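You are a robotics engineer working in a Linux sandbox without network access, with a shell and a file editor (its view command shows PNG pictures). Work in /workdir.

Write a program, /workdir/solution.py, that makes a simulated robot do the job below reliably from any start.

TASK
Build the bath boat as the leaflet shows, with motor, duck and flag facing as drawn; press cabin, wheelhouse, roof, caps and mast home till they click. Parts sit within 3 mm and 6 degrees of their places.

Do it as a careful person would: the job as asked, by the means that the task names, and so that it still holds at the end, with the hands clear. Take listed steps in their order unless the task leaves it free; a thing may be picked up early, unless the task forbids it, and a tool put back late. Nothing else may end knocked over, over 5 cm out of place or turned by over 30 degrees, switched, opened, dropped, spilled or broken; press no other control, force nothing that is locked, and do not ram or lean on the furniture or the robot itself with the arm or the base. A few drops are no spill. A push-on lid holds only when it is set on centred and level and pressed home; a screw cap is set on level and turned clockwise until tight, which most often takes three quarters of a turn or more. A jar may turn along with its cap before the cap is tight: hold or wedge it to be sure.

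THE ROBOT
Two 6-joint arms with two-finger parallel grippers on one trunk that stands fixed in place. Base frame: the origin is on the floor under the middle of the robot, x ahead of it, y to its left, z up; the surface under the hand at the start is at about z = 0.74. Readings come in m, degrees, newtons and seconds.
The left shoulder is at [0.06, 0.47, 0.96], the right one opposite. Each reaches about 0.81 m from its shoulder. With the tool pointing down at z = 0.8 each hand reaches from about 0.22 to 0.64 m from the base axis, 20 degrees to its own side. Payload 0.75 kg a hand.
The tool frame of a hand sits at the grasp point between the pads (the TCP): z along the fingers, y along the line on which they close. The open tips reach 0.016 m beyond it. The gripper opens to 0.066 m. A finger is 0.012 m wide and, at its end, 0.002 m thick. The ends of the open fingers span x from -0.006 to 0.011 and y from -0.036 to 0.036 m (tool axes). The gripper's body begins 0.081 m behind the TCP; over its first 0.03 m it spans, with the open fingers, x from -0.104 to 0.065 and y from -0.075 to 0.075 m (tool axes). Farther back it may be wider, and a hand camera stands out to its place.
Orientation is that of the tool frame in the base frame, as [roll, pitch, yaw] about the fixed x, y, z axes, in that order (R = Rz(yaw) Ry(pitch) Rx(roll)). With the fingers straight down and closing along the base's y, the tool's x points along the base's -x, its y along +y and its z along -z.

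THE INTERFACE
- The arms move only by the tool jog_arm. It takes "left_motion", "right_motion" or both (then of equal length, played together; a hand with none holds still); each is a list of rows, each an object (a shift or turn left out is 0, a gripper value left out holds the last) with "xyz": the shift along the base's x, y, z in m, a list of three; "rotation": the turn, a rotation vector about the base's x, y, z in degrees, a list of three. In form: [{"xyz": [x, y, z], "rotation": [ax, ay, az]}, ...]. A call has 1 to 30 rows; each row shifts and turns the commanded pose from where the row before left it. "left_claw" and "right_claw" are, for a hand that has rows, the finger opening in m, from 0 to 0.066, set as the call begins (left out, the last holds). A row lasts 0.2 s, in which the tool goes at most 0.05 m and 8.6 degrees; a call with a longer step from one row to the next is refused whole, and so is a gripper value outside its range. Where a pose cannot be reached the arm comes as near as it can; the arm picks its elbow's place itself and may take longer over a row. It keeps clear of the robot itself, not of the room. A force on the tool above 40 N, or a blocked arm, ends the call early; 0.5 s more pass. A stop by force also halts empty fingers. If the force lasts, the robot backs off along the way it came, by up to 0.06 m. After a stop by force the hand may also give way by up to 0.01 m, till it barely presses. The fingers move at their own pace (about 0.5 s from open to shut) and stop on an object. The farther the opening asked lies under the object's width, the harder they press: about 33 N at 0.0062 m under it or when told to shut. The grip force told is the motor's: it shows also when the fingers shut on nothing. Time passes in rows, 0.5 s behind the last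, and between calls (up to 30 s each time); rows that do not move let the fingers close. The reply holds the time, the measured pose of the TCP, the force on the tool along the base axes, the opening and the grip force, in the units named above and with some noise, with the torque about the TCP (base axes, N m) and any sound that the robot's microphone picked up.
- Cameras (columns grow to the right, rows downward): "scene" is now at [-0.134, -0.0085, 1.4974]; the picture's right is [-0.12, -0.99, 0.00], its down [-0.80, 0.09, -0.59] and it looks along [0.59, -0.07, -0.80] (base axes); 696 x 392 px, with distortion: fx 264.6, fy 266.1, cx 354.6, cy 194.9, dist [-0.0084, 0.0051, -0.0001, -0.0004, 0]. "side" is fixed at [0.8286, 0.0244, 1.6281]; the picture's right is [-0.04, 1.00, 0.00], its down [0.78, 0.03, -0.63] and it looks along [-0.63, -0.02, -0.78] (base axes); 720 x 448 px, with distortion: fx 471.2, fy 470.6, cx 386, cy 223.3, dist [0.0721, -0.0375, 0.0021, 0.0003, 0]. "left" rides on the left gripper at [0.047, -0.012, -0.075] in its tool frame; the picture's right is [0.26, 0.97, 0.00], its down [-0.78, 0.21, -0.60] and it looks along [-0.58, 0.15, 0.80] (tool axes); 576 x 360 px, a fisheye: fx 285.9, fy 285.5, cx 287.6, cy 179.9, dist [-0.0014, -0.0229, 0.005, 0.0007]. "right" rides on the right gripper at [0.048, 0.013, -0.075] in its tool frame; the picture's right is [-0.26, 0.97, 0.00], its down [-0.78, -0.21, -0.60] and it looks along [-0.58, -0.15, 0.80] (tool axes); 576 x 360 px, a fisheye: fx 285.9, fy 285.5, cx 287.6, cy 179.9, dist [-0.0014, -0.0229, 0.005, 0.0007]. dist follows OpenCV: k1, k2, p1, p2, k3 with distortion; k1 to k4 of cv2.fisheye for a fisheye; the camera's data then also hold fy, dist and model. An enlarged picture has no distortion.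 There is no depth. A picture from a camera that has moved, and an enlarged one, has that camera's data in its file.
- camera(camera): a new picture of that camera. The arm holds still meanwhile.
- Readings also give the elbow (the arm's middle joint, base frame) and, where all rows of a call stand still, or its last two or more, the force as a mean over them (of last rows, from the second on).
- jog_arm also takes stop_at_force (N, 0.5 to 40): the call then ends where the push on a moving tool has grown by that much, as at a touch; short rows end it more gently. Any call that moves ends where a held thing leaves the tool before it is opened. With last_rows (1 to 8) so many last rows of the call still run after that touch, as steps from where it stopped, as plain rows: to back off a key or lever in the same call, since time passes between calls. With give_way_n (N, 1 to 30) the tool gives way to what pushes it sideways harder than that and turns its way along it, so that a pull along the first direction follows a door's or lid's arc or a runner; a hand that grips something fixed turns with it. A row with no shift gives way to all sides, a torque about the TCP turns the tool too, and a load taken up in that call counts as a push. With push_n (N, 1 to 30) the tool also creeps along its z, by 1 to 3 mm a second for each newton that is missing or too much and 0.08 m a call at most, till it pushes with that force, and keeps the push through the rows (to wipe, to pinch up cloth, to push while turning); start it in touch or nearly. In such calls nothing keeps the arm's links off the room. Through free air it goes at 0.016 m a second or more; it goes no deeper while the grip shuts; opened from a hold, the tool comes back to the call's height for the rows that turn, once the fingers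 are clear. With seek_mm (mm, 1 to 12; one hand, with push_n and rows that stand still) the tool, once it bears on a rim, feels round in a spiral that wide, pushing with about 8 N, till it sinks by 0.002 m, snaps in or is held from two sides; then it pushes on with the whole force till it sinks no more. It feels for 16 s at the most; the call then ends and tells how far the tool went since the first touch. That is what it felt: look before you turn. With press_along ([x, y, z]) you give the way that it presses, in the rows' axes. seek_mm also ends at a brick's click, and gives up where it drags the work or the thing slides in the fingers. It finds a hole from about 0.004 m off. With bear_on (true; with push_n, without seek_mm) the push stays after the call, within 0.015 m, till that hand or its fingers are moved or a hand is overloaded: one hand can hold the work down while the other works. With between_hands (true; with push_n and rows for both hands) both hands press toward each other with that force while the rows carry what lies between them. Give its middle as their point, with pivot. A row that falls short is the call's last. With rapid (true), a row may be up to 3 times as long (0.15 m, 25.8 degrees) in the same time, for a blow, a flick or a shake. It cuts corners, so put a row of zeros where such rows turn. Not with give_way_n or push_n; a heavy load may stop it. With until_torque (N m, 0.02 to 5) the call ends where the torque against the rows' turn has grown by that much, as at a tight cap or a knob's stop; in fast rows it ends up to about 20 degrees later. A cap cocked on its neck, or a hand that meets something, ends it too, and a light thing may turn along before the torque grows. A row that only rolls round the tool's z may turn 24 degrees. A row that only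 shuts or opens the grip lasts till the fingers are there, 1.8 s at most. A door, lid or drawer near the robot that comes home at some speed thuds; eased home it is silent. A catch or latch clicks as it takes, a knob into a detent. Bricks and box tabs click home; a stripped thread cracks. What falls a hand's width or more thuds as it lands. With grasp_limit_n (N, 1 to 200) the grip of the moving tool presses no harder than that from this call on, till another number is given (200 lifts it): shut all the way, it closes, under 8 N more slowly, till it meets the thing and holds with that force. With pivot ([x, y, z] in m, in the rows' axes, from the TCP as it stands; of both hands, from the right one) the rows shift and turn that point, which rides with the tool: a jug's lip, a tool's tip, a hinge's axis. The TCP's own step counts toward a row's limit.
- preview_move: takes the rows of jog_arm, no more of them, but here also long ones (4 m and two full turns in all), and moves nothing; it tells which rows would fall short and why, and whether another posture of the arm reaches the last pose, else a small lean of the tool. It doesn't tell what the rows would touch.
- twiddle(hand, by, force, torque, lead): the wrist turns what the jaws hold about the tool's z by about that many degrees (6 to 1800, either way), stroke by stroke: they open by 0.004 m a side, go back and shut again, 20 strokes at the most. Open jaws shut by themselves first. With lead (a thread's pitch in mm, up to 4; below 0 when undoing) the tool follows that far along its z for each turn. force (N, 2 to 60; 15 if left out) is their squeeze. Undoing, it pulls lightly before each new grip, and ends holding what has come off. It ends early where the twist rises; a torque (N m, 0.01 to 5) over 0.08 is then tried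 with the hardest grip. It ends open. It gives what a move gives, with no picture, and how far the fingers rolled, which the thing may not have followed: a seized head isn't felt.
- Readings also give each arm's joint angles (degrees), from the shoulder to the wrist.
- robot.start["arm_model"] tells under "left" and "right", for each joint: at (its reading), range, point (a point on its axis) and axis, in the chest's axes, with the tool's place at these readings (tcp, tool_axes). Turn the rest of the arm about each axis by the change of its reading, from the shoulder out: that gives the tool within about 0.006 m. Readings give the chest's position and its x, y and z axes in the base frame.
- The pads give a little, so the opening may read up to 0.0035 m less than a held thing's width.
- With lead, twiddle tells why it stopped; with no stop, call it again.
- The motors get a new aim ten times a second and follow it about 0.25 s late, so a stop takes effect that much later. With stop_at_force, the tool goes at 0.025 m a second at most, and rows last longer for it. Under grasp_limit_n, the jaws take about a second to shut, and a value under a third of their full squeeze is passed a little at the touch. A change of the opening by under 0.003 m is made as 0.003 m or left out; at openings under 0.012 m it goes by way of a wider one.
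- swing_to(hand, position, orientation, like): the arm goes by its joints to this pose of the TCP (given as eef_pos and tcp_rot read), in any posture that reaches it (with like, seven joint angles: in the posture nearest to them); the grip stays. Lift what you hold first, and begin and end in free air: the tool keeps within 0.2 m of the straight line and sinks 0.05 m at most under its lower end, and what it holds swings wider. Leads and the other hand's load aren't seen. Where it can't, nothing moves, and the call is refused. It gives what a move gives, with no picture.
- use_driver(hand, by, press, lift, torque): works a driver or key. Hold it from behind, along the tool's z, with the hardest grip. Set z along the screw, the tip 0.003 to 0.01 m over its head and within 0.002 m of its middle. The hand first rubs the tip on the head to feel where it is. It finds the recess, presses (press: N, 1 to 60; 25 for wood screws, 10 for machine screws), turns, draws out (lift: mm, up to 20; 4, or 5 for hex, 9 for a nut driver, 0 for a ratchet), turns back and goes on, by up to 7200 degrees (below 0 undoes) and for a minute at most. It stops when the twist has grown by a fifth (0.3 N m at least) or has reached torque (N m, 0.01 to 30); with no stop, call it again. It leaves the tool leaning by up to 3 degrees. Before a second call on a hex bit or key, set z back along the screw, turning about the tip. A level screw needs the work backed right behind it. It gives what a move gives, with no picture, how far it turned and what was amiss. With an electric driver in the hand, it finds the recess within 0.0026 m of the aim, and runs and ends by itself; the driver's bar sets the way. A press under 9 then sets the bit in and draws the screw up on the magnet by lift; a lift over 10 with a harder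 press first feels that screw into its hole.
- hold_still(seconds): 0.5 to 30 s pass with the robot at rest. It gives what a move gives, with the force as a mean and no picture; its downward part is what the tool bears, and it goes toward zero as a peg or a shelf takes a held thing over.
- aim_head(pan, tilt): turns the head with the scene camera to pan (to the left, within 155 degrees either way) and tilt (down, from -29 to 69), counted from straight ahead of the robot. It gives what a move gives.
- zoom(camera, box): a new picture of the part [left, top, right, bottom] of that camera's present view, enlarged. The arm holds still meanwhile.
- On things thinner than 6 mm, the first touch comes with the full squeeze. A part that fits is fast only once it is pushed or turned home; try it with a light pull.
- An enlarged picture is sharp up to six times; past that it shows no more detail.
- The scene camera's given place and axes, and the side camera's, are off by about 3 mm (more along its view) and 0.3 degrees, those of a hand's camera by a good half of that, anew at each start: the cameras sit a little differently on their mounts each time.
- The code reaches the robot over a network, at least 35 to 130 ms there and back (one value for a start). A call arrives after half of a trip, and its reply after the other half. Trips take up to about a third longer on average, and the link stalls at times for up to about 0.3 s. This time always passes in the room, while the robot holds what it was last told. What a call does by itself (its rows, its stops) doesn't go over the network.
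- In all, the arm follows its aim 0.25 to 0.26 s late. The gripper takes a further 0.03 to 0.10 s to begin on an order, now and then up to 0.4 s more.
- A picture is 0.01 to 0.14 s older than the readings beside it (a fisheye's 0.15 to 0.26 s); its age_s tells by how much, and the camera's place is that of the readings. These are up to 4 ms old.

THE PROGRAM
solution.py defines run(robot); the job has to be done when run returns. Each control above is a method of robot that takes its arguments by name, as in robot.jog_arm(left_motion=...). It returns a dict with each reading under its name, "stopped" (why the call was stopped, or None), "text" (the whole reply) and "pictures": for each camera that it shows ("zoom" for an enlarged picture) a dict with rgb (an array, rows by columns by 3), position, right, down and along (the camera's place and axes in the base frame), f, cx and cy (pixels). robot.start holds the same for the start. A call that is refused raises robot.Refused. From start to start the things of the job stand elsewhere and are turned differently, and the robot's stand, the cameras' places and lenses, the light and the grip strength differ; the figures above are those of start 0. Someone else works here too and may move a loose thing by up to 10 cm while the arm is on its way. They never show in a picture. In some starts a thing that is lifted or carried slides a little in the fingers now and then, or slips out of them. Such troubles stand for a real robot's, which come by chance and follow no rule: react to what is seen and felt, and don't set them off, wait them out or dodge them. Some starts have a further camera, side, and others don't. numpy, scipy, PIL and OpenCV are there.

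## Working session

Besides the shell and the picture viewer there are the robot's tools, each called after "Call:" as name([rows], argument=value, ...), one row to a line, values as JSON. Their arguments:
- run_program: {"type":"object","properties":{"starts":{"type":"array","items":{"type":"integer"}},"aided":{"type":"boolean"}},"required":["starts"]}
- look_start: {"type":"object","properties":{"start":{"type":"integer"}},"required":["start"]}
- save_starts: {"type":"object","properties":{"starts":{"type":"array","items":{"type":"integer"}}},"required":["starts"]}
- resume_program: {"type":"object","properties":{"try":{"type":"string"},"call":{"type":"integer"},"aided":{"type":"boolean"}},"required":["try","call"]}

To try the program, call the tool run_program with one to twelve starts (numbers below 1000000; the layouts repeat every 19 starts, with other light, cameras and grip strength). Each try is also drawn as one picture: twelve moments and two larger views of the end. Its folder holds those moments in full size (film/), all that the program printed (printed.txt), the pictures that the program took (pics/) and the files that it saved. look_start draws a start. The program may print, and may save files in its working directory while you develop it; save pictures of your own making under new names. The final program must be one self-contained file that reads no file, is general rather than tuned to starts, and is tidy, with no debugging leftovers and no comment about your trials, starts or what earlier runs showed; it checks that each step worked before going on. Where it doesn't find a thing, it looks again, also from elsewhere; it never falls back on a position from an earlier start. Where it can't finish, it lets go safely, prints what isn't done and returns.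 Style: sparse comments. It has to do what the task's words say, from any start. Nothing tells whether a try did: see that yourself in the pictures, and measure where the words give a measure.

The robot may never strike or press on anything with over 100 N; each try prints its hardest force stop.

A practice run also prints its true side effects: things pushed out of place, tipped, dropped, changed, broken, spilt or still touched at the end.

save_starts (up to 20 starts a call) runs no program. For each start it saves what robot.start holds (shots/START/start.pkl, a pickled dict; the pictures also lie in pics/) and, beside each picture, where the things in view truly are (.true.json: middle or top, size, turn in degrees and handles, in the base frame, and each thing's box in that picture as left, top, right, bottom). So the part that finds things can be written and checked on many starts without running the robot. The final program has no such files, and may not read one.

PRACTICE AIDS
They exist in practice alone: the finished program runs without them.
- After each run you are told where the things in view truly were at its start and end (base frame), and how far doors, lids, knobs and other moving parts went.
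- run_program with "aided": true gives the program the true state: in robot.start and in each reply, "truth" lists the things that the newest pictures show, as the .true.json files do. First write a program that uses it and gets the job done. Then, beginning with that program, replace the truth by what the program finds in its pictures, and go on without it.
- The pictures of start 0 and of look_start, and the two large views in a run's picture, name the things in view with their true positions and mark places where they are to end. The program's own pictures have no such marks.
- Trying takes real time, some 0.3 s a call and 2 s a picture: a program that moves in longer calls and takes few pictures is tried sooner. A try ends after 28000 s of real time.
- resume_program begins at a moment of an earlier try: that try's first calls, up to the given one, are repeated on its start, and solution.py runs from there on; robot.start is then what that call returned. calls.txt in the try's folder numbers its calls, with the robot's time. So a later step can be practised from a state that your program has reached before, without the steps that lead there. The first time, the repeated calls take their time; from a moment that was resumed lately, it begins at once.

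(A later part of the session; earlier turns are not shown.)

```bash
cd /workdir; cat src/d_view.py src/f_find.py; cat sc.py
```

```text
# ---------------------------------------------------------------- seeing

def spread(counts):
    """For runs of these lengths: which run each item is in, and its place in that run."""
    run = np.repeat(np.arange(len(counts)), counts)
    return run, np.arange(len(run)) - np.repeat(np.cumsum(counts) - counts, counts)


class View:
    """An undistorted picture, and the pose of its camera (x right, y down, z ahead)."""

    def __init__(self, picture, T=None, gain=None):
        self.rgb = np.asarray(picture["rgb"])
        self.f = float(picture["f"])
        self.centre = np.array([picture["cx"], picture["cy"]], float) - 0.5
        self.size = np.array(self.rgb.shape[1::-1])
        self.T = camera_pose(picture) if T is None else T
        self.gain = gain or exposure_gain(self.rgb)
        self.smooth = cv2.GaussianBlur(self.rgb.astype(np.float32), (0, 0), 0.8) * self.gain
        self.cache = {}

    def reduced(self, k):
        k = 2 ** (round(2 * math.log2(max(1, k))) / 2)
        if k > 1 and k not in self.cache:
            cx, cy = (self.centre + 0.5) / k
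            rgb = cv2.resize(self.rgb, None, fx=1 / k, fy=1 / k, interpolation=cv2.INTER_AREA)
            self.cache[k] = View(dict(rgb=rgb, f=self.f / k, cx=cx, cy=cy), self.T, self.gain)
        view = self.cache.get(k, self)
        view.T = self.T
        return view

    def bins(self):
        if "bins" not in self.cache:
            self.cache["bins"] = colour_bin(self.smooth)
        return self.cache["bins"]

    def project(self, P):
        P = (P - self.T[:3, 3]) @ self.T[:3, :3]
        return P[..., :2] / np.maximum(P[..., 2:], 1e-3) * self.f + self.centre, P[..., 2]

    def ray(self, uv):
        d = (np.asarray(uv, float) - self.centre) / self.f
        return np.concatenate([d, np.ones_like(d[..., :1])], -1) @ self.T[:3, :3].T

    def on_plane(self, uv, z):
        d = self.ray(uv)
        return self.T[:3, 3] + d * ((z - self.T[2, 3]) / np.minimum(d[..., 2:], -1e-3))

    def holds(self, uv, border=0):
        return np.all((uv >= border) & (uv <= self.size - 1 - border), axis=-1)

    def cropped(self, A, B):
        """Lines from A to B, cut down to what lies within the picture."""
        corners = self.ray(rect(0, self.size[0], 0, self.size[1]))
        walls = np.cross(corners, np.roll(corners, -1, 0))
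        a, b = ((P - self.T[:3, 3]) @ walls.T for P in (A, B))
        crossing = a / np.where(a == b, 1e-12, a - b)
        enter, leave = np.where(a < 0, crossing, 0).max(1), np.where(b < 0, crossing, 1).min(1)
        shown = (enter < leave) & ~((a < 0) & (b < 0)).any(1)
        return [A + (t * shown)[:, None] * (B - A) for t in (enter, leave)]

    def sample(self, image, uv):
        return cv2.remap(image, uv.astype(np.float32), None, cv2.INTER_LINEAR,
                         borderMode=cv2.BORDER_REPLICATE)

    def grain(self):
        """Edge direction at each pixel as a doubled angle, fading out where the edge is faint."""
        if "grain" not in self.cache:
            gx, gy = (cv2.Sobel(self.smooth, cv2.CV_32F, *d, scale=1 / 8) for d in ((1, 0), (0, 1)))
            terms = np.dstack([(gx * gx - gy * gy).sum(2), 2 * (gx * gy).sum(2), (gx * gx + gy * gy).sum(2)])
            terms = cv2.GaussianBlur(terms, (0, 0), 0.7)
            self.cache["grain"] = (terms[..., 0] + 1j * terms[..., 1]) / (terms[..., 2] + 6 * self.noise() ** 2 + 36)
        return self.cache["grain"]

    def noise(self):
        if "noise" not in self.cache:
            rows = self.smooth[::max(1, self.size[1] // 40)]
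            step = np.linalg.norm(rows[:, 2:] - rows[:, :-2], axis=2) / 2
            self.cache["noise"] = max(0.3, float(np.percentile(step, 40)))
        return self.cache["noise"]


def camera_pose(picture):
    axes = np.array([picture["right"], picture["down"], picture["along"]]).T
    return pose(picture["position"], Rotation.from_matrix(axes).as_matrix())


def stitched(tiles):
    """One picture from enlargements of the same camera's view."""
    f = np.mean([t["f"] for t in tiles])
    spans = [(np.array([[0, 0], t["rgb"].shape[1::-1]]) - [t["cx"], t["cy"]]) * f / t["f"] for t in tiles]
    corner = np.floor(np.min(spans, (0, 1)))
    rgb = np.zeros((*np.ceil(np.max(spans, (0, 1)) - corner).astype(int)[::-1], 3), np.uint8)
    for tile, span in zip(tiles, spans):
        (x0, y0), (x1, y1) = np.round(span - corner).astype(int)
        k = tile["f"] / f
        start = (corner + [x0, y0] + 0.5) * k + [tile["cx"], tile["cy"]] - 0.5
        rgb[y0:y1, x0:x1] = cv2.warpAffine(tile["rgb"], np.c_[np.eye(2) * k, start], (x1 - x0, y1 - y0), None,
                                           cv2.INTER_CUBIC | cv2.WARP_INVERSE_MAP, cv2.BORDER_REPLICATE)
    return dict(tiles[0], rgb=rgb, f=f, cx=-corner[0], cy=-corner[1])


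class Drawing:
    """What a view would show of these (shape, pose) bodies, round the first `own` of them."""

    def __init__(self, view, bodies, own=1, limit=300):
        self.view, self.bodies, self.own = view, bodies, own
        self.seen = [view.project(apply(T, s.points)) for s, T in bodies]
        self.front = [s.normals @ apply(inv(T), view.T[:3, 3]) > s.offsets + 1e-7 for s, T in bodies]
        uv = np.vstack([uv for uv, _ in self.seen[:own]])
        self.corner = np.clip(np.floor(uv.min(0)) - 6, 0, view.size - 2)
        extent = np.clip(np.ceil(uv.max(0)) + 6, self.corner + 2, view.size) - self.corner
        self.scale = min(2.0, limit / math.sqrt(extent.prod()))
        self.w, self.h = (extent * self.scale).astype(int) + 1
        parts = []
        for k, ((s, _), (uv, z), front) in enumerate(zip(bodies, self.seen, self.front)):
            faces = np.flatnonzero(front & (z[s.quads].min(1) > 0.004))
            parts.append(((uv[s.quads[faces]] - self.corner) * self.scale, 1 / z[s.quads[faces]],
                          np.full(len(faces), k), s.patches[faces] + 1000 * k, s.colours[faces]))
        uv, near, body, patch, colour = (np.concatenate(p) for p in zip(*parts))
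        self.face, self.near = self.rasterise(uv, near)
        self.body, self.patch, self.colour = (np.r_[a, -1] for a in (body, patch, colour))

    def rasterise(self, uv, near):
        x, y = uv[..., 0], uv[..., 1]
        ax, ay, an = (v[:, 2] - v[:, 0] for v in (x, y, near))
        bx, by, bn = (v[:, 3] - v[:, 1] for v in (x, y, near))
        det = ax * by - ay * bx
        top = np.clip(np.ceil(y.min(1)), 0, self.h).astype(int)
        rows = np.clip(np.floor(y.max(1)) + 1, 0, self.h).astype(int) - top
        f, row = spread(np.where((np.abs(det) > 1e-6) & (x.max(1) >= 0) & (x.min(1) < self.w), rows, 0))
        row = row + top[f]
        x0, y0, x1, y1 = x[f], y[f], np.roll(x, -1, 1)[f], np.roll(y, -1, 1)[f]
        t = (row[:, None] - y0) / np.where(y1 == y0, 1e-12, y1 - y0)
        cut, crosses = x0 + t * (x1 - x0), (t >= 0) & (t <= 1)
        left = np.clip(np.ceil(np.where(crosses, cut, 1e9).min(1)), 0, self.w).astype(int)
        right = np.clip(np.floor(np.where(crosses, cut, -1e9).max(1)) + 1, 0, self.w).astype(int)
        per_x, per_y = (an * by - ay * bn)[f] / det[f], (ax * bn - an * bx)[f] / det[f]
        start = near[f, 0] + per_x * (left - x0[:, 0]) + per_y * (row - y0[:, 0])
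        span, i = spread(np.maximum(right - left, 0))
        keys = (((start[span] + per_x[span] * i) * 1e6).astype(np.int64) << 16) + (f + 1)[span]
        depth = np.zeros(self.h * self.w, np.int64)
        np.maximum.at(depth, (row * self.w + left)[span] + i, keys)
        depth = depth.reshape(self.h, self.w)
        return (depth & 0xFFFF) - 1, (depth >> 16) / 1e6

    def at(self, uv):
        x, y = np.moveaxis(np.round((uv - self.corner) * self.scale).astype(int), -1, 0)
        x, y = np.clip(x, 0, self.w - 1), np.clip(y, 0, self.h - 1)
        return self.face[y, x], 1 / np.maximum(self.near[y, x], 1e-3)

    def inside(self, count):
        """Evenly spread pixels of the own bodies, and their paints."""
        body = self.body[self.face]
        y, x = np.nonzero((body >= 0) & (body < self.own))
        pick = (np.arange(min(count, len(x))) * (0.618034 if len(x) > count else 1 / max(1, len(x))) % 1 * len(x)).astype(int)
        uv = np.c_[x[pick], y[pick]] / self.scale + self.corner
        return np.minimum(np.round(uv).astype(int), self.view.size - 1), self.colour[self.face[y[pick], x[pick]]]

    def outline(self, count=400):
        """Evenly spaced points on the visible creases and contours."""
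        found = []
        for (s, T), front, k in zip(self.bodies, self.front, range(self.own)):
            a, b, f, g = s.edges.T
            e = np.flatnonzero((s.creased & (front[f] | front[g])) | (front[f] != front[g]))
            found.append((apply(T, s.points[a[e]]), apply(T, s.points[b[e]]), np.full(len(e), k),
                          s.patches[s.edges[e, 2:]] + 1000 * k))
        A, B, body, beside = (np.concatenate(p) for p in zip(*found))
        A, B = self.view.cropped(A, B)
        (start, near), (end, far) = self.view.project(A), self.view.project(B)
        run = end - start
        lengths = np.linalg.norm(run, axis=1)
        ends = np.cumsum(lengths)
        marks = np.arange(0.3, lengths.sum(), max(1.0, lengths.sum() / (5 * count)))
        e = np.searchsorted(ends, marks)
        t = 1 - (ends[e] - marks) / lengths[e]
        P = A[e] + (t * near[e] / (t * near[e] + (1 - t) * far[e]))[:, None] * (B[e] - A[e])
        uv, z = self.view.project(P)
        across = run[e][:, ::-1] * [1, -1] / lengths[e, None]
        pixel = max(1.0, 1 / self.scale)
        face, depth = self.at(uv[:, None] + across[:, None] * (pixel * np.array([-1.1, 1.1, -3.5, 3.5]))[:, None])
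        slack = 0.0002 + 3 * pixel * z / self.view.f
        patch, behind = self.patch[face[:, :2]], (depth[:, :2] - z[:, None]) / slack[:, None]
        mine = (patch[:, :, None] == beside[e, None]).any(2) & (np.abs(behind) < 1 + 0.004 / slack[:, None])
        ok = self.view.holds(uv, 3) & (patch[:, 0] != patch[:, 1]) & (mine | (behind > -1.5)).all(1)
        ok &= (mine | ((np.abs(behind) < 1) & (self.body[face[:, :2]] == body[e, None]))).any(1)
        ok &= ((self.colour[face] != HAND) | (self.body[face] < self.own)).all(1)
        keep = np.flatnonzero(ok)
        keep = keep[np.linspace(0, len(keep) - 1, min(count, len(keep))).astype(int)]
        e = e[keep]
        return Outline(P[keep], unit(B[e] - A[e]), self.colour[face[keep, 2:]], body[e],
                       patch[keep] == self.patch[face[keep, 2:]])


class Outline:
    def __init__(self, P, along, colours, body, alone):
        self.P, self.along, self.colours, self.body, self.alone = P, along, colours, body, alone

    def locate(self, view):
        uv, z = view.project(self.P)
        run = unit(view.project(self.P + 1e-4 * self.along)[0] - uv)
        return self.P, uv, z, run[:, ::-1] * [1, -1]



# ---------------------------------------------------------------- finding things

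TABLE = 0.74
BOARD_TOP = TABLE + 0.008
FLAT = [kind.shape for kind in (*BOARDS, TRAY)]


def doubts(shift, rise, tilt, turn):
    return np.diag(np.square([shift * MM, shift * MM, rise * MM, tilt * DEG, tilt * DEG, turn * DEG]))


def region(x0, x1, y0, y1):
    return lambda P: (P[..., 0] > x0) & (P[..., 0] < x1) & (P[..., 1] > y0) & (P[..., 1] < y1)


def ground(P, bodies, grown=0.0):
    """The height of the table, or of a board on it, under these points."""
    z = np.full(P.shape[:-1], TABLE)
    for shape, T in bodies:
        if shape in FLAT:
            z[np.all(np.abs(apply(inv(T), P)[..., :2]) < shape.high[:2] + grown, -1)] = BOARD_TOP
    return z


def grounded(view, shape, T, others):
    """The pose slid along its line of sight until it touches what is under it."""
    sight = middle(shape, T) - view.T[:3, 3]
    for _ in range(2):
        P = apply(T, shape.convex)
        T = shifted(T, sight * (ground(P, others, -0.003) - P[:, 2]).max() / min(sight[2], -0.2 * norm(sight)))
    return T


def likely_places(view, kind, others, allowed, count):
    """Spots on the table where there is much of the kind's paint and edges that nothing known explains."""
    pixel = view.project(view.on_plane(view.size / 2, TABLE))[1] / view.f
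    size = np.cbrt(np.prod(kind.shape.high - kind.shape.low) * max(1.0, kind.shape.radius / 0.05))
    small = view.reduced(np.clip(size / pixel / 14, 1, 8))
    grid = np.dstack(np.meshgrid(*(np.arange(n) for n in small.size)))
    places = small.on_plane(grid, TABLE + 0.015)
    covered, lined = np.zeros((2, *grid.shape[:2]), np.uint8)
    for shape, T in others:
        uv = small.project(apply(T, shape.points))[0].clip(-5000, 5000).round().astype(np.int32)
        cv2.polylines(lined, list(uv[shape.quads]), True, 1, 6)
        for quad in uv[shape.quads] if shape not in FLAT[:2] else ():
            cv2.fillConvexPoly(covered, quad, 1)
    free = allowed(places) & (cv2.dilate(covered, np.ones((3, 3))) == 0)
    width = size / pixel * small.f / view.f
    paint = np.maximum(colour_odds()[kind.paint][small.bins()], 0) * free
    interest = cv2.GaussianBlur(paint, (0, 0), width * 0.35)
    if kind.shape.radius < 0.1:
        interest *= cv2.GaussianBlur(np.abs(small.grain()) ** 4 * (free & (lined == 0)), (0, 0), width * 0.35)
    peaks = np.flatnonzero((interest == cv2.dilate(interest, np.ones((int(width * 0.7) | 1,) * 2))) & (interest > 0.01))
    return places.reshape(-1, 3)[peaks[np.argsort(-interest.ravel()[peaks])[:count]]]


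def lying_poses(kind, place, others):
    shape = kind.shape
    round_it = level(circle(0.025, n=16), 0)
    slope = ground(place + round_it, others) @ np.cross(round_it, EZ)
    leans = [rot(unit(slope) * a * DEG) for a in (0, 15, 30)[:3 if norm(slope) > 1e-6 and shape.radius < 0.03 else 1]]
    for down in kind.rests:
        upright = abs(down[2]) > 0.99
        yaws = np.arange(0, 359 / (kind.folds if upright else 1), 6 if shape.radius > 0.1 else 15)
        for yaw, lean in itertools.product(yaws if kind.grips else range(-12, 13, 3), leans if upright else leans[:1]):
            R = lean @ rz(yaw * DEG) @ align(down, -EZ)
            height = -((shape.convex - shape.middle) @ R[2]).min()
            yield pose([*place[:2], TABLE + 0.004 + height] - R @ shape.middle, R)


def best_of(view, fit, rivals, doubt, margin=0.0):
    """The fit, or that of a rival pose if the picture clearly prefers it."""
    fits = [fit] + [Fit(view, [(fit.start[0][0], T)], doubt, fit.others, 6) for T in rivals]
    return max(fits, key=lambda f: f.edges + 0.6 * f.paint + margin * (f is fit))


def fit_near(view, kind, place, others):
    """The best fit of a kind, lying in any way, round a place."""
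    shape = kind.shape
    radius = shape.radius * view.f / view.project(place)[1]
    hiding = [(s, T) for s, T in others if s is STAND or s in FINGERS.values()
              or (s not in FLAT and norm(middle(s, T) - place) < s.radius + 1.5 * shape.radius + 0.02)]
    if shape in FLAT:
        hiding.append((BACKDROP, np.eye(4)))
    small = view.reduced(radius / (45 if shape.radius > 0.1 else 32 if shape.radius > 0.04 else 20))
    guesses = sorted((best_shift(small, [(shape, T)], hiding, 19) for T in lying_poses(kind, place, others)), key=lambda g: -g[0])
    doubt = doubts(20, 6, 0.6, 15) if shape.radius > 0.1 else doubts(20, 2, 15, 15)

    def fitted(T, reach, count):
        return Fit(view, [(shape, grounded(view, shape, T, others))], doubt, hiding, reach, count=count)

    fit = max((fitted(bodies[0][1], 3 * view.f / small.f + 3, 200) for _, bodies in guesses[:6]), key=lambda f: f.score)
    if fit.edges > 0.25:
        fit = fitted(fit.T, 8, 300)
        fit = best_of(view, fit, [fit.T @ turn for turn in kind.twins], doubt)
    return fit


def fit_in_hand(view, body, tool, others):
    """The best fit of a part that has slid or swung between the pads."""
    shape, T = body
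    small = view.reduced(shape.radius * view.f / view.project(middle(*body))[1] / 30)
    pinch = apply(tool, [PINCH, 0, 0.011]) / MM
    poses = [shifted(about(pinch, rot(tool[:3, 1] * a * DEG)) @ T, tool[:3, 2] * d * MM)
             for a in range(-40, 41, 8) for d in (-6, 0, 6)]
    guesses = sorted((best_shift(small, [(shape, P)], others, 12) for P in poses), key=lambda g: -g[0])
    return max((Fit(view, bodies, doubts(3, 3, 6, 6), others, 15) for _, bodies in guesses[:6]), key=lambda f: f.score)


def apart(shape, T, others):
    centre, thinnest = middle(shape, T), (shape.high - shape.low).min()
    return all(norm(middle(s, S) - centre) > 0.012
               and np.linalg.norm(apply(S, surface(s, 6)) - centre, axis=1).min() > min(0.35 * thinnest, 0.008)
               for s, S in others if s.radius < 0.14 and s not in FINGERS.values())


def mistakes(shape, T, wrong):
    return sum(norm(middle(shape, T) - spot) < 0.012 for spot in wrong)


def find(view, kind, others, allowed, count=10, wrong=()):
    """Fits of a kind among the allowed places, best first. wrong: spots where it was taken to be before."""
    def rank(fit):
        return fit.score - 0.3 * mistakes(kind.shape, fit.T, wrong)

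    fits = []
    for place in likely_places(view, kind, others, allowed, count):
        fit = fit_near(view, kind, place, others)
        if apart(kind.shape, fit.T, others):
            fits.append(fit)
            if fit.edges > 0.5 and rank(fit) > 0.7:
                break
    return sorted(fits, key=rank, reverse=True)


def beak_evidence(view, T, others):
    """For each turn of the duck about its axis: how well a beak there suits the picture."""
    small = view.reduced(view.f / view.project(middle(DUCK.shape, T))[1] / 2400)
    odds, evidence = colour_odds()[[ORANGE, YELLOW]][:, small.bins()], []
    for turn in DUCK_TURNS:
        drawing = Drawing(small, [(DUCK.shape, T @ turn)] + others, 1, 150)
        outline = drawing.outline(500)
        _, uv, _, across = outline.locate(small)
        x, y = uv.round().astype(int).T
        edges = (small.grain()[y, x] * (across[:, 0] - 1j * across[:, 1]) ** 2).real - 0.3
        spots, paints = drawing.inside(3000)
        orange, yellow = odds[:, spots[:, 1], spots[:, 0]]
        evidence.append(edges @ (outline.colours == ORANGE).any(1) / max(len(uv), 100)
                        + (orange - np.maximum(yellow, 0)) @ (paints == ORANGE) / max(len(spots), 1000))
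    return np.array(evidence)
from mc import *
import json
from PIL import Image
def pic(p):
    d=json.load(open(p+'.json')); d['rgb']=np.array(Image.open(p+'.png').convert('RGB')); return d
def overview(run,k=1):
    sc=sorted(glob.glob(f'/workdir/runs/{run}/pics/*_scene.png'))[k]
    n0=int(os.path.basename(sc)[:3]); tiles=[]
    for j in range(1,30):
        p=f'/workdir/runs/{run}/pics/{n0+j:03d}_zoom'
        if not os.path.exists(p+'.png'): break
        d=pic(p)
        if d['position'][2]<1.3: break
        tiles.append(d)
    return View(stitched(tiles))
def hand(run,n):
    d=pickle.load(open(f'runs/{run}/look{n:03d}.pkl','rb'))
    return View(dict(rgb=cv2.imdecode(d['jpg'],1),f=d['f'],cx=d['centre'][0]+.5,cy=d['centre'][1]+.5),d['T']),d
if __name__=='__main__':
  out=[]
  for run in sys.argv[2:]:
    run=run.replace('runs/','')
    if not os.path.exists(f'runs/{run}/ck00.pkl'): continue
    b=fix(load(run,0)); _,d=hand(run,10)
    for t,(n,T,k,_) in zip(b.things,d['things']): t.local=T
    views=[('head',overview(run),[])]
    for n in range(1,11):
        v,d=hand(run,n); views.append(('hand',v,[(FINGERS[s],d['tool']@pose(s*d['width']/2*EY)) for s in (1,-1)]))
    for kind_,v,fing in views:
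        for t in b.things[1:]:
            if kind_=='hand' and t.kind not in (BALLAST,FUNNEL,WHEELHOUSE): continue
            others=b.fixtures+[u.body for u in b.things if u is not t and u.known]+fing
            ok=b.near_boards(.1)
            f=find(v,t.kind,others+[t.body],ok)
            out.append((run,kind_,t.name,False,f and f.score,f and f.edges))
            if kind_=='head' or visible_share(v,[t.body],in_line(v,t.body,others[len(b.fixtures):]))>.8:
                f=find(v,t.kind,others,lambda P:np.linalg.norm(P[...,:2]-t.middle[:2],axis=-1)<.06)
                if f and norm(middle(t.shape,f.T)-t.middle)<.012: out.append((run,kind_,t.name,True,f.score,f.edges))
    pickle.dump(out,open(sys.argv[1],'wb'))
```

```bash
cd /workdir; for d in runs/029_start4[3-79] runs/029_start5* runs/030_*; do echo "$d $(grep -a 'SITS paddle wheel True' $d/log.txt | tail -1) | $(awk '/STEP 2 /,/STEP 3 /' $d/log.txt | grep -a 'DRAG' | tail -1)"; done; awk '/STEP 2 /,/STEP 3 /' runs/030_start48/log.txt | awk '/PUT paddle/,0' | grep -av "fit " | cut -c1-200 | tail -60
```

```text
runs/029_start43 [274] SITS paddle wheel True [0.7, -0.0, 0.1] [-0.1, -0.0, -0.1] | [269]   DRAG [0.9, -0.6, 0.6]
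runs/029_start44 [277] SITS paddle wheel True [0.0, 0.5, 0.1] [-0.5, -0.0, 0.0] | [272]   DRAG [-0.2, -0.5, 0.6]
runs/029_start45 [266] SITS paddle wheel True [0.2, 0.9, -0.1] [-1.0, -0.0, -0.2] | [261]   DRAG [0.9, 0.1, 0.4]
runs/029_start46 [272] SITS paddle wheel True [-0.2, -1.2, -0.0] [0.0, -0.0, -0.4] | [267]   DRAG [-0.3, 0.0, 0.5]
runs/029_start47 [262] SITS paddle wheel True [-0.3, -1.5, -0.1] [0.2, -0.0, -0.1] | [257]   DRAG [-2.8, 2.8, 0.3]
runs/029_start49 [240] SITS paddle wheel True [-0.2, 0.9, 0.2] [0.2, -0.0, -0.1] | [235]   DRAG [0.8, 0.6, 0.7]
runs/029_start50 [212] SITS paddle wheel True [-0.1, 0.9, 0.2] [-0.1, -0.0, -0.2] | [207]   DRAG [0.5, -0.1, 0.5]
runs/029_start51 [276] SITS paddle wheel True [-0.5, 0.4, 0.1] [0.3, 0.0, 0.1] | [271]   DRAG [-0.1, -0.1, 0.4]
runs/029_start52 [255] SITS paddle wheel True [0.1, 0.5, 0.2] [-0.0, 0.0, 0.1] | [250]   DRAG [-0.3, 0.5, -0.2]
runs/029_start53 [294] SITS paddle wheel True [-0.0, -0.4, 0.4] [-0.8, -0.0, -0.4] | [289]   DRAG [-0.0, -0.5, 0.6]
runs/029_start54 [197] SITS paddle wheel True [-0.0, -0.0, -0.0] [0.0, 0.0, 0.1] | [192]   DRAG [0.5, -1.4, 0.4]
runs/030_start48 [499] SITS paddle wheel True [0.5, 1.2, 0.4] [-0.3, -0.0, -0.2] | [494]   DRAG [-0.6, 0.5, 0.4]
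runs/030_start53 [294] SITS paddle wheel True [-0.2, -0.5, 0.7] [-1.0, -0.0, -0.5] | [289]   DRAG [-0.3, -0.5, 0.8]
runs/030_start54 [211] SITS paddle wheel True [-0.0, -0.1, -0.1] [-0.0, 0.0, 0.1] | [206]   DRAG [0.0, -0.3, 1.2]
[480] PUT paddle wheel
[481]   l go p[0.509, 0.2489, 0.8613] off [1.5, 0.1, 0.7] [0.0, -0.0, 0.1] F [-1, 0, -6] w42.8  q [-27, 36, 76, 0, 68, 55]
[482]   l go p[0.3386, 0.106, 0.863] off [0.5, 0.1, 2.4] [-0.6, -0.4, 0.4] F [8, -10, -3] w42.8  q [-53, 27, 90, 0, 61, 41]
[483]   l go p[0.3381, 0.1068, 0.8464] off [-0.1, 0.8, 0.8] [-0.1, -0.2, -0.3] F [1, -1, 4] w42.8  q [-53, 29, 91, 0, 59, 41]
[483]   LOOK 48 l ['paddle wheel', 'hull']
[484]     = paddle wheel at [0.3394, 0.1102, 0.8183] yaw -149.6 tilt 88.8 sd [0.2, 0.3, 0.5] [0.4, 0.4, 0.3] true [0.343, 0.107, 0.818] 88.0 1
[484]     = hull at [0.3321, 0.0005, 0.7629] yaw -91.3 tilt 0.2 sd [0.4, 0.4, 0.4] [0.1, 0.1, 0.2] true [0.335, -0.001, 0.763] -91.0 0
[484]     in hand [-1.0, -0.5, -1.1] [1.3, -0.7, -0.2] offset [4.6, -3.4, 44.6] tilt 1.2
[485]   l go p[0.3368, 0.107, 0.8373] off [-0.2, -0.5, 0.7] [-0.1, 0.1, -0.2] F [2, -2, 4] w42.8  q -+++--
[485]       miss [0.2, 0.5, -0.7] [0.1, -0.1, 0.2] h 35.7
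[486]   l go p[0.3357, 0.108, 0.83] off [-0.5, -0.6, 0.4] [0.0, 0.2, -0.2] F [2, -2, 4] w42.8  q -+++--
[486]       miss [0.5, 0.6, -0.4] [-0.0, -0.2, 0.2] h 28.4
[486]   LOOK 49 l ['paddle wheel', 'hull']
[487]     = paddle wheel at [0.3374, 0.1115, 0.8021] yaw -143.0 tilt 89.4 sd [0.2, 0.3, 0.5] [0.4, 0.4, 0.3] true [0.341, 0.109, 0.802] 88.0 0
[487]     = hull at [0.3321, 0.0005, 0.7629] yaw -91.3 tilt 0.2 sd [0.3, 0.3, 0.3] [0.1, 0.1, 0.1] true [0.335, -0.001, 0.763] -91.0 0
[487]     in hand [-1.1, -0.6, -1.1] [1.6, -0.9, -0.0] offset [2.6, -2.0, 28.4] tilt 0.5
[488]   l go p[0.335, 0.1094, 0.8236] off [-0.5, -0.0, -0.9] [0.1, 0.2, 0.2] F [2, -1, 4] w42.8  q -+++--
[488]       miss [0.6, -0.0, 0.9] [-0.1, -0.2, -0.2] h 22.1
[489]   l go p[0.3341, 0.1104, 0.8195] off [-0.9, 0.3, -1.0] [-0.1, -0.1, -0.1] F [2, -2, 3] w42.8  q -+++--
[489]       miss [0.9, -0.3, 1.0] [0.1, 0.1, 0.0] h 18.0
[489]   LOOK 50 l ['paddle wheel', 'hull']
[490]     = paddle wheel at [0.336, 0.1139, 0.7918] yaw -126.9 tilt 89.7 sd [0.2, 0.3, 0.4] [0.4, 0.4, 0.3] true [0.34, 0.111, 0.792] 89.0 0
[490]     = hull at [0.3321, 0.0005, 0.7629] yaw -91.3 tilt 0.2 sd [0.3, 0.3, 0.3] [0.1, 0.1, 0.1] true [0.335, -0.001, 0.763] -91.0 0
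[490]     in hand [-1.2, -0.7, -1.1] [1.8, -0.9, -0.0] offset [1.2, 0.4, 18.1] tilt 0.3
[490]   ENGAGE entry 14.0
[491]   l go p[0.3345, 0.1104, 0.819] off [-0.2, -0.1, 1.0] [-0.1, -0.2, -0.1] F [1, -1, 3] w42.8  q -+++--
[491]       miss [0.1, 0.1, -0.9] [0.1, 0.2, 0.1] h 17.4
[492]   l go p[0.3344, 0.1101, 0.8112] off [-0.2, -0.3, 0.2] [-0.1, -0.0, -0.1] F [2, -2, 3] w42.8 T q -+0+--
[492]       miss [0.2, 0.3, -0.1] [-0.0, 0.1, 0.2] h 9.6
[492]   ENGAGED aside [0. 0. 0.]
[493]   l go p[0.335, 0.1099, 0.8055] off [0.4, -0.4, 1.0] [-0.2, -0.2, -0.1] F [1, -2, 4] w42.8 T q -+0+--
[493]       miss [-0.5, 0.5, -0.9] [-0.0, 0.2, 0.2] h 3.9
[494]   l go p[0.334, 0.1108, 0.8019] off [-0.7, 0.5, 1.0] [0.0, 0.0, -0.1] F [0, 1, 7] w42.8 T q -+0+--
[494]       miss [0.6, -0.5, -1.0] [-0.2, -0.0, 0.2] h 0.4
[494]   DRAG [-0.6, 0.5, 0.4]
[494]   RELEASE at 0.4
[495]   l grip 54.0 -> 53.7 F [0, 1, 5] 0.1
[496]   l go p[0.3332, 0.1136, 0.8032] off [-1.1, 2.5, -2.9] [0.3, 0.1, -0.0] F [-6, 9, 1] w54.1  q 0+--++
[496]       miss [1.1, -2.5, 5.1] [-1.2, -0.8, -0.1] 
[497]   l go p[0.334, 0.1102, 0.8307] off [0.5, -1.2, 0.3] [0.4, 0.2, 0.2] F [1, -1, -7] w54.1  q 0-0-0+
[497]       miss [-0.5, 1.1, -0.4] [-0.1, -0.4, -0.4] 
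[498]   l grip 66.0 -> 66.0 F [3, -3, -5] 0.0
[498]   LOOK 51 l ['paddle wheel', 'hull']
[499]     = paddle wheel at [0.3339, 0.1135, 0.7741] yaw 93.7 tilt 89.6 sd [0.3, 0.3, 0.5] [0.4, 0.5, 0.4] true [0.337, 0.111, 0.774] 89.0 11
[499]     = hull at [0.3317, 0.0009, 0.7629] yaw -90.5 tilt 0.2 sd [0.4, 0.4, 0.3] [0.1, 0.1, 0.2] true [0.334, 0.0, 0.763] -91.0 0
[499] PUT done, snapped False
[499] SITS paddle wheel True [0.5, 1.2, 0.4] [-0.3, -0.0, -0.2]
[499] STEP 3 cabin call 499
```

```bash
cd /workdir; cat src/n_arm.py src/l_belief.py
```

```text
# ---------------------------------------------------------------- moving an arm

DOWN = np.diag([-1.0, 1, -1])
WIDE = 0.066
PLAY = np.array([0.12, 0.4, 0.42, 0.1, 0.2, 0.14]) * DEG
PLAY_PER_REACH = np.array([0, 1.6, 0, 0, 0, 0]) * DEG
STIFFNESS = np.array([120, 240, 240, 80, 80, 30])
STILL = {"xyz": [0, 0, 0]}


class Trouble(Exception):
    pass


class Finger:
    def __init__(self, arm, side):
        self.arm, self.side, self.jacobian = arm, side, arm.tool.jacobian

    @property
    def body(self):
        return FINGERS[self.side], self.arm.tool.T @ pose(self.side * self.arm.width / 2 * EY)


class Arm:
    """Drives one arm by its joints, allowing for their sag and for the play that friction gives them."""

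    def __init__(self, robot, belief, name):
        start = robot.start
        self.robot, self.name, self.side = robot, name, 1 if name == "left" else -1
        self.kin = Kinematics(start["arm_model"][name], start["chest position"])
        self.tool = Tool(belief, self.kin)
        self.fingers = [Finger(self, side) for side in (1, -1)]
        self.housing = housing_points(self.side)
        self.held, self.parked, self.clicked, self.landed = None, False, False, False
        self.read(start)
        self.take_stock()
        self.mount = inv(self.reading) @ camera_pose(start["pictures"][name])
        self.camera = Frame(belief, self.mount, doubts(2.5, 2.5, 0.25, 0.25), self.tool)

    def read(self, reply):
        told = {key.split("_", 1)[1]: value for key, value in reply.items() if key.startswith(self.name + "_")}
        self.reading = pose(told["eef_pos"], Rotation.from_euler("xyz", told["tcp_rot"], degrees=True).as_matrix())
        self.width, self.force = told["width"], np.array(told.get("mean force", told["contact_force"]))
        for sound in re.findall(r"\b(snap|click|pop)\b", reply["text"]):
            self.clicked = sound != "pop"
        self.stopped = reply.get("stopped") or ("out of reach" if "out of reach" in reply["text"] else None)
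        self.match(self.reading, np.radians(np.delete(told["joint angles"], 2)) * self.kin.signs)

    def match(self, T, q):
        """Sharpens the rounded joint readings by the tool's read pose."""
        weights = 1 / np.repeat([0.05 * MM, 0.05 * DEG], 3)
        for _ in range(2):
            J = weights[:, None] * self.kin.jacobian(q)
            q = q + np.linalg.solve(J.T @ J + np.eye(6) / (0.5 * DEG) ** 2, J.T @ (weights * gap(self.kin.forward(q), T)))
        self.tool.read(q)

    def take_stock(self):
        self.command, self.order = self.reading, self.tool.q
        self.sag = np.zeros(6)

    def photo(self):
        picture = self.robot.zoom(camera=self.name, box=[108, 0, 468, 360])["pictures"]["zoom"]
        self.match(camera_pose(picture) @ inv(self.mount), self.tool.q)
        return View(picture, self.camera.T)

    def send(self, orders, **options):
        rows = []
        for order in orders:
            T = self.kin.forward(order)
            step = gap(self.command, T)
            n = int(max(norm(step[:3]) / 0.048, norm(step[3:]) / (8.4 * DEG))) + 1
            rows += [{"xyz": (step[:3] / n).tolist(), "rotation": np.degrees(step[3:] / n).tolist()}] * n
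            self.command, self.order = T, order
        rows += [STILL] * (2 if rows else 3)
        for first in range(0, len(rows), 30):
            try:
                self.read(self.robot.jog_arm(**{self.name + "_motion": rows[first:first + 30]}, **options))
            except self.robot.Refused as refusal:
                self.stopped = str(refusal)
            if self.stopped:
                self.take_stock()
                raise Trouble(self.stopped)

    def grip(self, width):
        self.send([], **{self.name + "_claw": float(np.clip(width, 0, WIDE))})

    def play(self, q):
        """How far each joint trails its order; the shoulder's friction grows with its load."""
        return PLAY + PLAY_PER_REACH * norm((self.kin.chain(q)[2][4] - self.kin.shoulder)[:2])

    @property
    def taken(self):
        """How much of each joint's play is taken up, from -1 to 1."""
        return np.clip((self.order - self.tool.q - self.sag) / self.play(self.tool.q), -1, 1)

    def follow(self, path, pace=0.04, touching=False):
        """Moves through these joint readings, and learns from where it ends unless it has landed on something."""
        path = np.array([self.tool.q, *path])
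        poses = [self.kin.forward(q) for q in path]
        steps = np.array([gap(a, b) for a, b in zip(poses, poses[1:])])
        lengths = np.maximum(np.linalg.norm(steps[:, :3], axis=1) / pace,
                             np.linalg.norm(steps[:, 3:], axis=1) / (8 * DEG)) + 1e-9
        rows = np.arange(int(lengths.sum() + 2.6))
        speeds = np.minimum(np.minimum(rows, rows[::-1]) + 0.5, 2.0)
        marks = np.cumsum(speeds) / speeds.sum() * lengths.sum()
        track = np.column_stack([np.interp(marks, np.r_[0, np.cumsum(lengths)], column) for column in path.T])
        taken, orders = self.taken, []
        for last, q in zip([path[0], *track], track):
            before, taken = taken, np.where(np.abs(q - last) > 1e-8, np.sign(q - last), taken)
            if not orders and np.abs(taken - before).max() > 0.5:
                orders.append(last + self.sag + taken * self.play(last))
            orders.append(q + self.sag + taken * self.play(q))
        self.parked = False
        self.send(orders)
        self.landed = self.reading[2, 3] > poses[-1][2, 3] + 0.001 and (touching or self.force[2] > 14)
        if not self.landed:
            driven, over = np.ptp(path, axis=0) > 0, self.tool.q - path[-1]
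            trust = np.where(driven, 0.85, 0.5 * (over * taken > 0.2 * DEG))
            sag = self.order - self.tool.q - np.sign(taken) * self.play(self.tool.q)
            self.sag = np.clip(self.sag + trust * (sag - self.sag), -10 * DEG, 10 * DEG)

    def press(self, force):
        """Shifts the command so that the motors bear straight down with so many newtons."""
        T, axes, points = self.kin.chain(self.tool.q)
        torque = np.cross(axes, T[:3, 3] - points)[:, 2] * (self.force[2] - force)
        torque += 0.5 * np.cross(axes, points[4] - points)[:, :2] @ self.force[:2]
        self.send([self.order + share * torque / STIFFNESS for share in (0.4, 0.75, 1)])

    def shake(self, point, radius):
        """Circles a point of the tool with the waist and the wrist, while shoulder and elbow keep pushing."""
        light = np.array([0.7, 0, 0, 1, 1, 0])
        J = self.miss(self.tool.T, point, self.tool.q)[1][:3] * light
        ways = light[:, None] * np.linalg.pinv(J, 0.15)[:, :2]
        turns = np.arange(17) * math.pi / 4
        swings = radius * (np.minimum(np.minimum(turns, turns[::-1]) / 2, 1) * [np.cos(turns), np.sin(turns)]).T @ ways.T
        centre = np.where(light > 0, self.tool.q + self.sag, self.order)
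        self.send([*(centre + swings[1:] + np.sign(np.diff(swings, axis=0)) * PLAY), centre])

    def miss(self, goal, point, q):
        """How far a point of the tool is from where it should be, and how the joints change that."""
        T = self.tool.at(q)
        here = apply(T, point)
        J = lever(here - T[:3, 3]) @ block_diag(*[self.tool.parent.T[:3, :3]] * 2) @ self.kin.jacobian(q + self.tool.offsets)
        return np.r_[apply(goal, point) - here, gap(T, goal)[3:]], J

    def steer(self, goal, point=np.zeros(3), pace=0.008, touching=False, slack=(0.35, 0.7, 0.7)):
        """A short move toward a true pose; joints that would have to turn back for little gain stay still."""
        weights = 1 / np.array([slack[0] * MM] * 2 + [slack[1] * MM] + [slack[2] * DEG] * 3)
        q = want = self.tool.q
        for _ in range(5):
            error, J = self.miss(goal, point, want)
            J = weights[:, None] * J
            want = want + np.linalg.solve(J.T @ J + np.eye(6) / (6 * DEG) ** 2, J.T @ (weights * error))
        options, taken = [], self.taken
        for used in map(np.array, itertools.product((True, False), repeat=6)):
            A, change = J[:, used], np.zeros(6)
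            change[used] = (want - q)[used] + np.linalg.solve(
                A.T @ A + np.eye(used.sum()) / DEG ** 2, A.T @ J[:, ~used] @ (want - q)[~used])
            unsure = (0.015 * DEG + 0.15 * self.play(q) * np.abs(np.sign(change) - taken)) * used
            options.append((norm(J @ (q + change - want)) ** 2 + norm(J * unsure) ** 2, change))
        change = min(options, key=lambda option: option[0])[1]
        if change.any():
            self.follow([q + change], pace, touching)
        return change.any()

    def reach(self, goal, point=np.zeros(3), slack=(0.35, 1.5, 0.7), tries=4):
        for _ in range(tries):
            error = self.miss(goal, point, self.tool.q)[0]
            if (norm(error[:2]) < 1.3 * slack[0] * MM and abs(error[2]) < 1.3 * slack[1] * MM
                    and norm(error[3:]) < 1.5 * slack[2] * DEG) or not self.steer(goal, point, slack=slack) or self.landed:
                break

    def outward(self, T):
        return unit((T[:3, 3] - self.kin.shoulder) * [1, 1, 0])

    def points(self, width=None):
        half = (self.width if width is None else width) / 2
        P = [P + out * half for P, out in (TIPS, SHANKS)] + [self.housing]
        return np.vstack(P + ([apply(self.held.local, surface(self.held.shape, 6))] if self.held else []))

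    def column(self, T, height, pull, near):
        """Joint readings from a pose straight up to a height, drawn in by pull or as the reach demands."""
        path = []
        rise = max(0.0, height - T[2, 3])
        for up in np.linspace(0, rise, int(rise / 0.02) + 2):
            arm = T[:3, 3] + up * EZ - self.kin.hand * T[:3, 2] - self.kin.shoulder
            limit = max(0.97 * (self.kin.upper + self.kin.fore), norm(arm - up * EZ) - up)
            inward = max(norm(arm[:2]) - math.sqrt(limit ** 2 - arm[2] ** 2), min(pull, max(0, up - 0.03)))
            goal = inv(self.tool.parent.T) @ shifted(T, up * EZ - inward * unit(arm * [1, 1, 0]))
            near = self.kin.nearest(goal, near + self.tool.offsets) - self.tool.offsets
            path.append(near)
        return path

    def route(self, goal, relief, margin, descent):
        """Up, across and down to a pose, no higher than the things on the way demand."""
        start, points, routes = self.tool.T, self.points(), []
        lowest = min(max(start[2, 3], goal[2, 3] + descent), min(start[2, 3], goal[2, 3]) + 0.1)
        for height, pull in itertools.product(lowest + np.arange(0, 0.25, 0.02), (0, 0.06)):
            up = self.column(start, height, pull, self.tool.q)
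            down = self.column(goal, height, pull, self.tool.joints_for(goal))[::-1]
            across = np.linspace(up[-1], down[0], int(np.abs(down[0] - up[-1]) @ [30, 30, 20, 10, 10, 5]) + 2)
            P = placed(np.array([self.tool.at(q) for q in across]), points)
            fair, tight = (c.min() for c in relief.clearance(P, 15 + margin, 7))
            routes.append((min(tight, 0.02) - 0.001 * len(routes) ** 0.5, [up, across, down]))
            if fair > (14 + margin) * MM:
                return routes[-1][1]
        return max(routes, key=lambda route: route[0])[1]

    def fly(self, goal, relief, margin, descent=0.0):
        for leg in self.route(goal, relief, margin, descent):
            if np.abs(leg[-1] - leg[0]).max() > 0.3 * DEG:
                self.follow(leg[1:])


# ---------------------------------------------------------------- what is believed to be where

def lever(p):
    """Takes a motion (shift of the origin, turn) to the same motion told at the point p."""
    M = np.eye(6)
    M[:3, 3:] = -skew(p)
    return M


class Belief:
    """A Kalman filter over the errors of all frames: the arms' joints, the cameras and the things."""

    def __init__(self):
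        self.frames, self.P = [], np.zeros((0, 0))

    def add(self, frame, doubt):
        self.frames.append(frame)
        self.P = block_diag(self.P, doubt)
        return slice(len(self.P) - 6, len(self.P))

    def shift(self, x):
        for frame in self.frames:
            frame.correct(x[frame.slot])

    def observe(self, H, residual, spread):
        gain = self.P @ H.T @ np.linalg.inv(H @ self.P @ H.T + np.diag(np.square(spread)))
        self.shift(gain @ residual)
        self.narrow(gain @ H @ self.P)

    def absorb(self, H, doubt, fit, final=True):
        gain = self.P @ H.T @ np.linalg.inv(doubt)
        self.shift(gain @ fit.change)
        if final:
            self.narrow(gain @ (doubt - np.linalg.inv(fit.information + np.linalg.inv(doubt))) @ gain.T)

    def narrow(self, gained):
        self.P -= (gained + gained.T) / 2


class Frame:
    """A pose within its parent, whose error is a shift of its pivot and a turn about that, in the parent's axes."""

    def __init__(self, belief, local, doubt, parent=None, pivot=(0, 0, 0)):
        self.belief, self.local, self.parent, self.pivot = belief, local, parent, np.array(pivot, float)
        self.slot = belief.add(self, doubt)

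    @property
    def T(self):
        return self.parent.T @ self.local if self.parent else self.local

    def own_jacobian(self):
        R = self.parent.T[:3, :3] if self.parent else np.eye(3)
        return lever(-apply(self.T, self.pivot)) @ block_diag(R, R)

    def jacobian(self):
        J = self.parent.jacobian() if self.parent else np.zeros((6, len(self.belief.P)))
        J[:, self.slot] = self.own_jacobian()
        return J

    def correct(self, error):
        p = apply(self.local, self.pivot)
        self.local = pose(p + error[:3], rot(error[3:])) @ pose(-p) @ self.local

    def relative_to(self, other):
        return lever(apply(self.T, self.pivot)) @ (self.jacobian() - (other.jacobian() if other else 0))

    def loosen(self, doubt):
        self.belief.P[self.slot, self.slot] += doubt

    def reset(self, T, doubt, parent=None):
        self.parent, self.local = parent, inv(parent.T) @ T if parent else T
        P = self.belief.P
        P[self.slot], P[:, self.slot] = 0, 0
        self.loosen(doubt)

    def hand_over(self, parent):
        T, J = self.T, self.jacobian() - (parent.jacobian() if parent else 0)
        self.parent, self.local = parent, inv(parent.T) @ T if parent else T
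        A = np.eye(len(self.belief.P))
        A[self.slot] = np.linalg.solve(self.own_jacobian(), J)
        self.belief.P = A @ self.belief.P @ A.T


class Tool(Frame):
    """A hand's true pose: the joint readings plus an offset each, on a base that stands a little off."""

    def __init__(self, belief, kin):
        self.kin, self.q, self.offsets = kin, np.zeros(6), np.zeros(6)
        base = Frame(belief, np.eye(4), doubts(2, 2, 0.5, 1), pivot=kin.shoulder)
        super().__init__(belief, np.eye(4), np.diag(np.square(np.array([1, 1.2, 1.5, 2.5, 2.5, 2.5]) * DEG)), base)

    def read(self, q):
        self.loosen(np.eye(6) * (0.035 * DEG) ** 2 * norm(q - self.q) / (30 * DEG))
        self.q = q
        self.local = self.kin.forward(q + self.offsets)

    def own_jacobian(self):
        _, axes, points = self.kin.chain(self.q + self.offsets)
        axes, points = axes @ self.parent.T[:3, :3].T, apply(self.parent.T, points)
        return np.vstack([np.cross(points, axes).T, axes.T])

    def correct(self, error):
        self.offsets = self.offsets + error
        self.local = self.kin.forward(self.q + self.offsets)

    def at(self, q):
        return self.parent.T @ self.kin.forward(q + self.offsets)

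    def joints_for(self, T):
        return self.kin.solve(inv(self.parent.T) @ T) - self.offsets


class Thing(Frame):
    """known: it is where it is believed to be. placed: it has been seen at all. sure: no twin pose is likelier."""

    def __init__(self, belief, kind):
        super().__init__(belief, np.eye(4), np.eye(6), pivot=kind.shape.middle)
        self.kind, self.shape, self.name = kind, kind.shape, kind.name
        self.known = self.placed = self.sure = self.doubted = self.rested = self.built = self.snapped = False
        self.wrong, self.facing = [], 0.0

    def rides_on(self, other):
        return self.parent is other or (isinstance(self.parent, Thing) and self.parent.rides_on(other))

    def loosen(self, doubt):
        axis = self.local[:3, 2] * (self.kind.folds == 24)
        keep = block_diag(np.eye(3), np.eye(3) - np.outer(axis, axis))
        super().loosen(keep @ doubt @ keep)

    @property
    def body(self):
        return self.shape, self.T

    @property
    def middle(self):
        return middle(self.shape, self.T)
```

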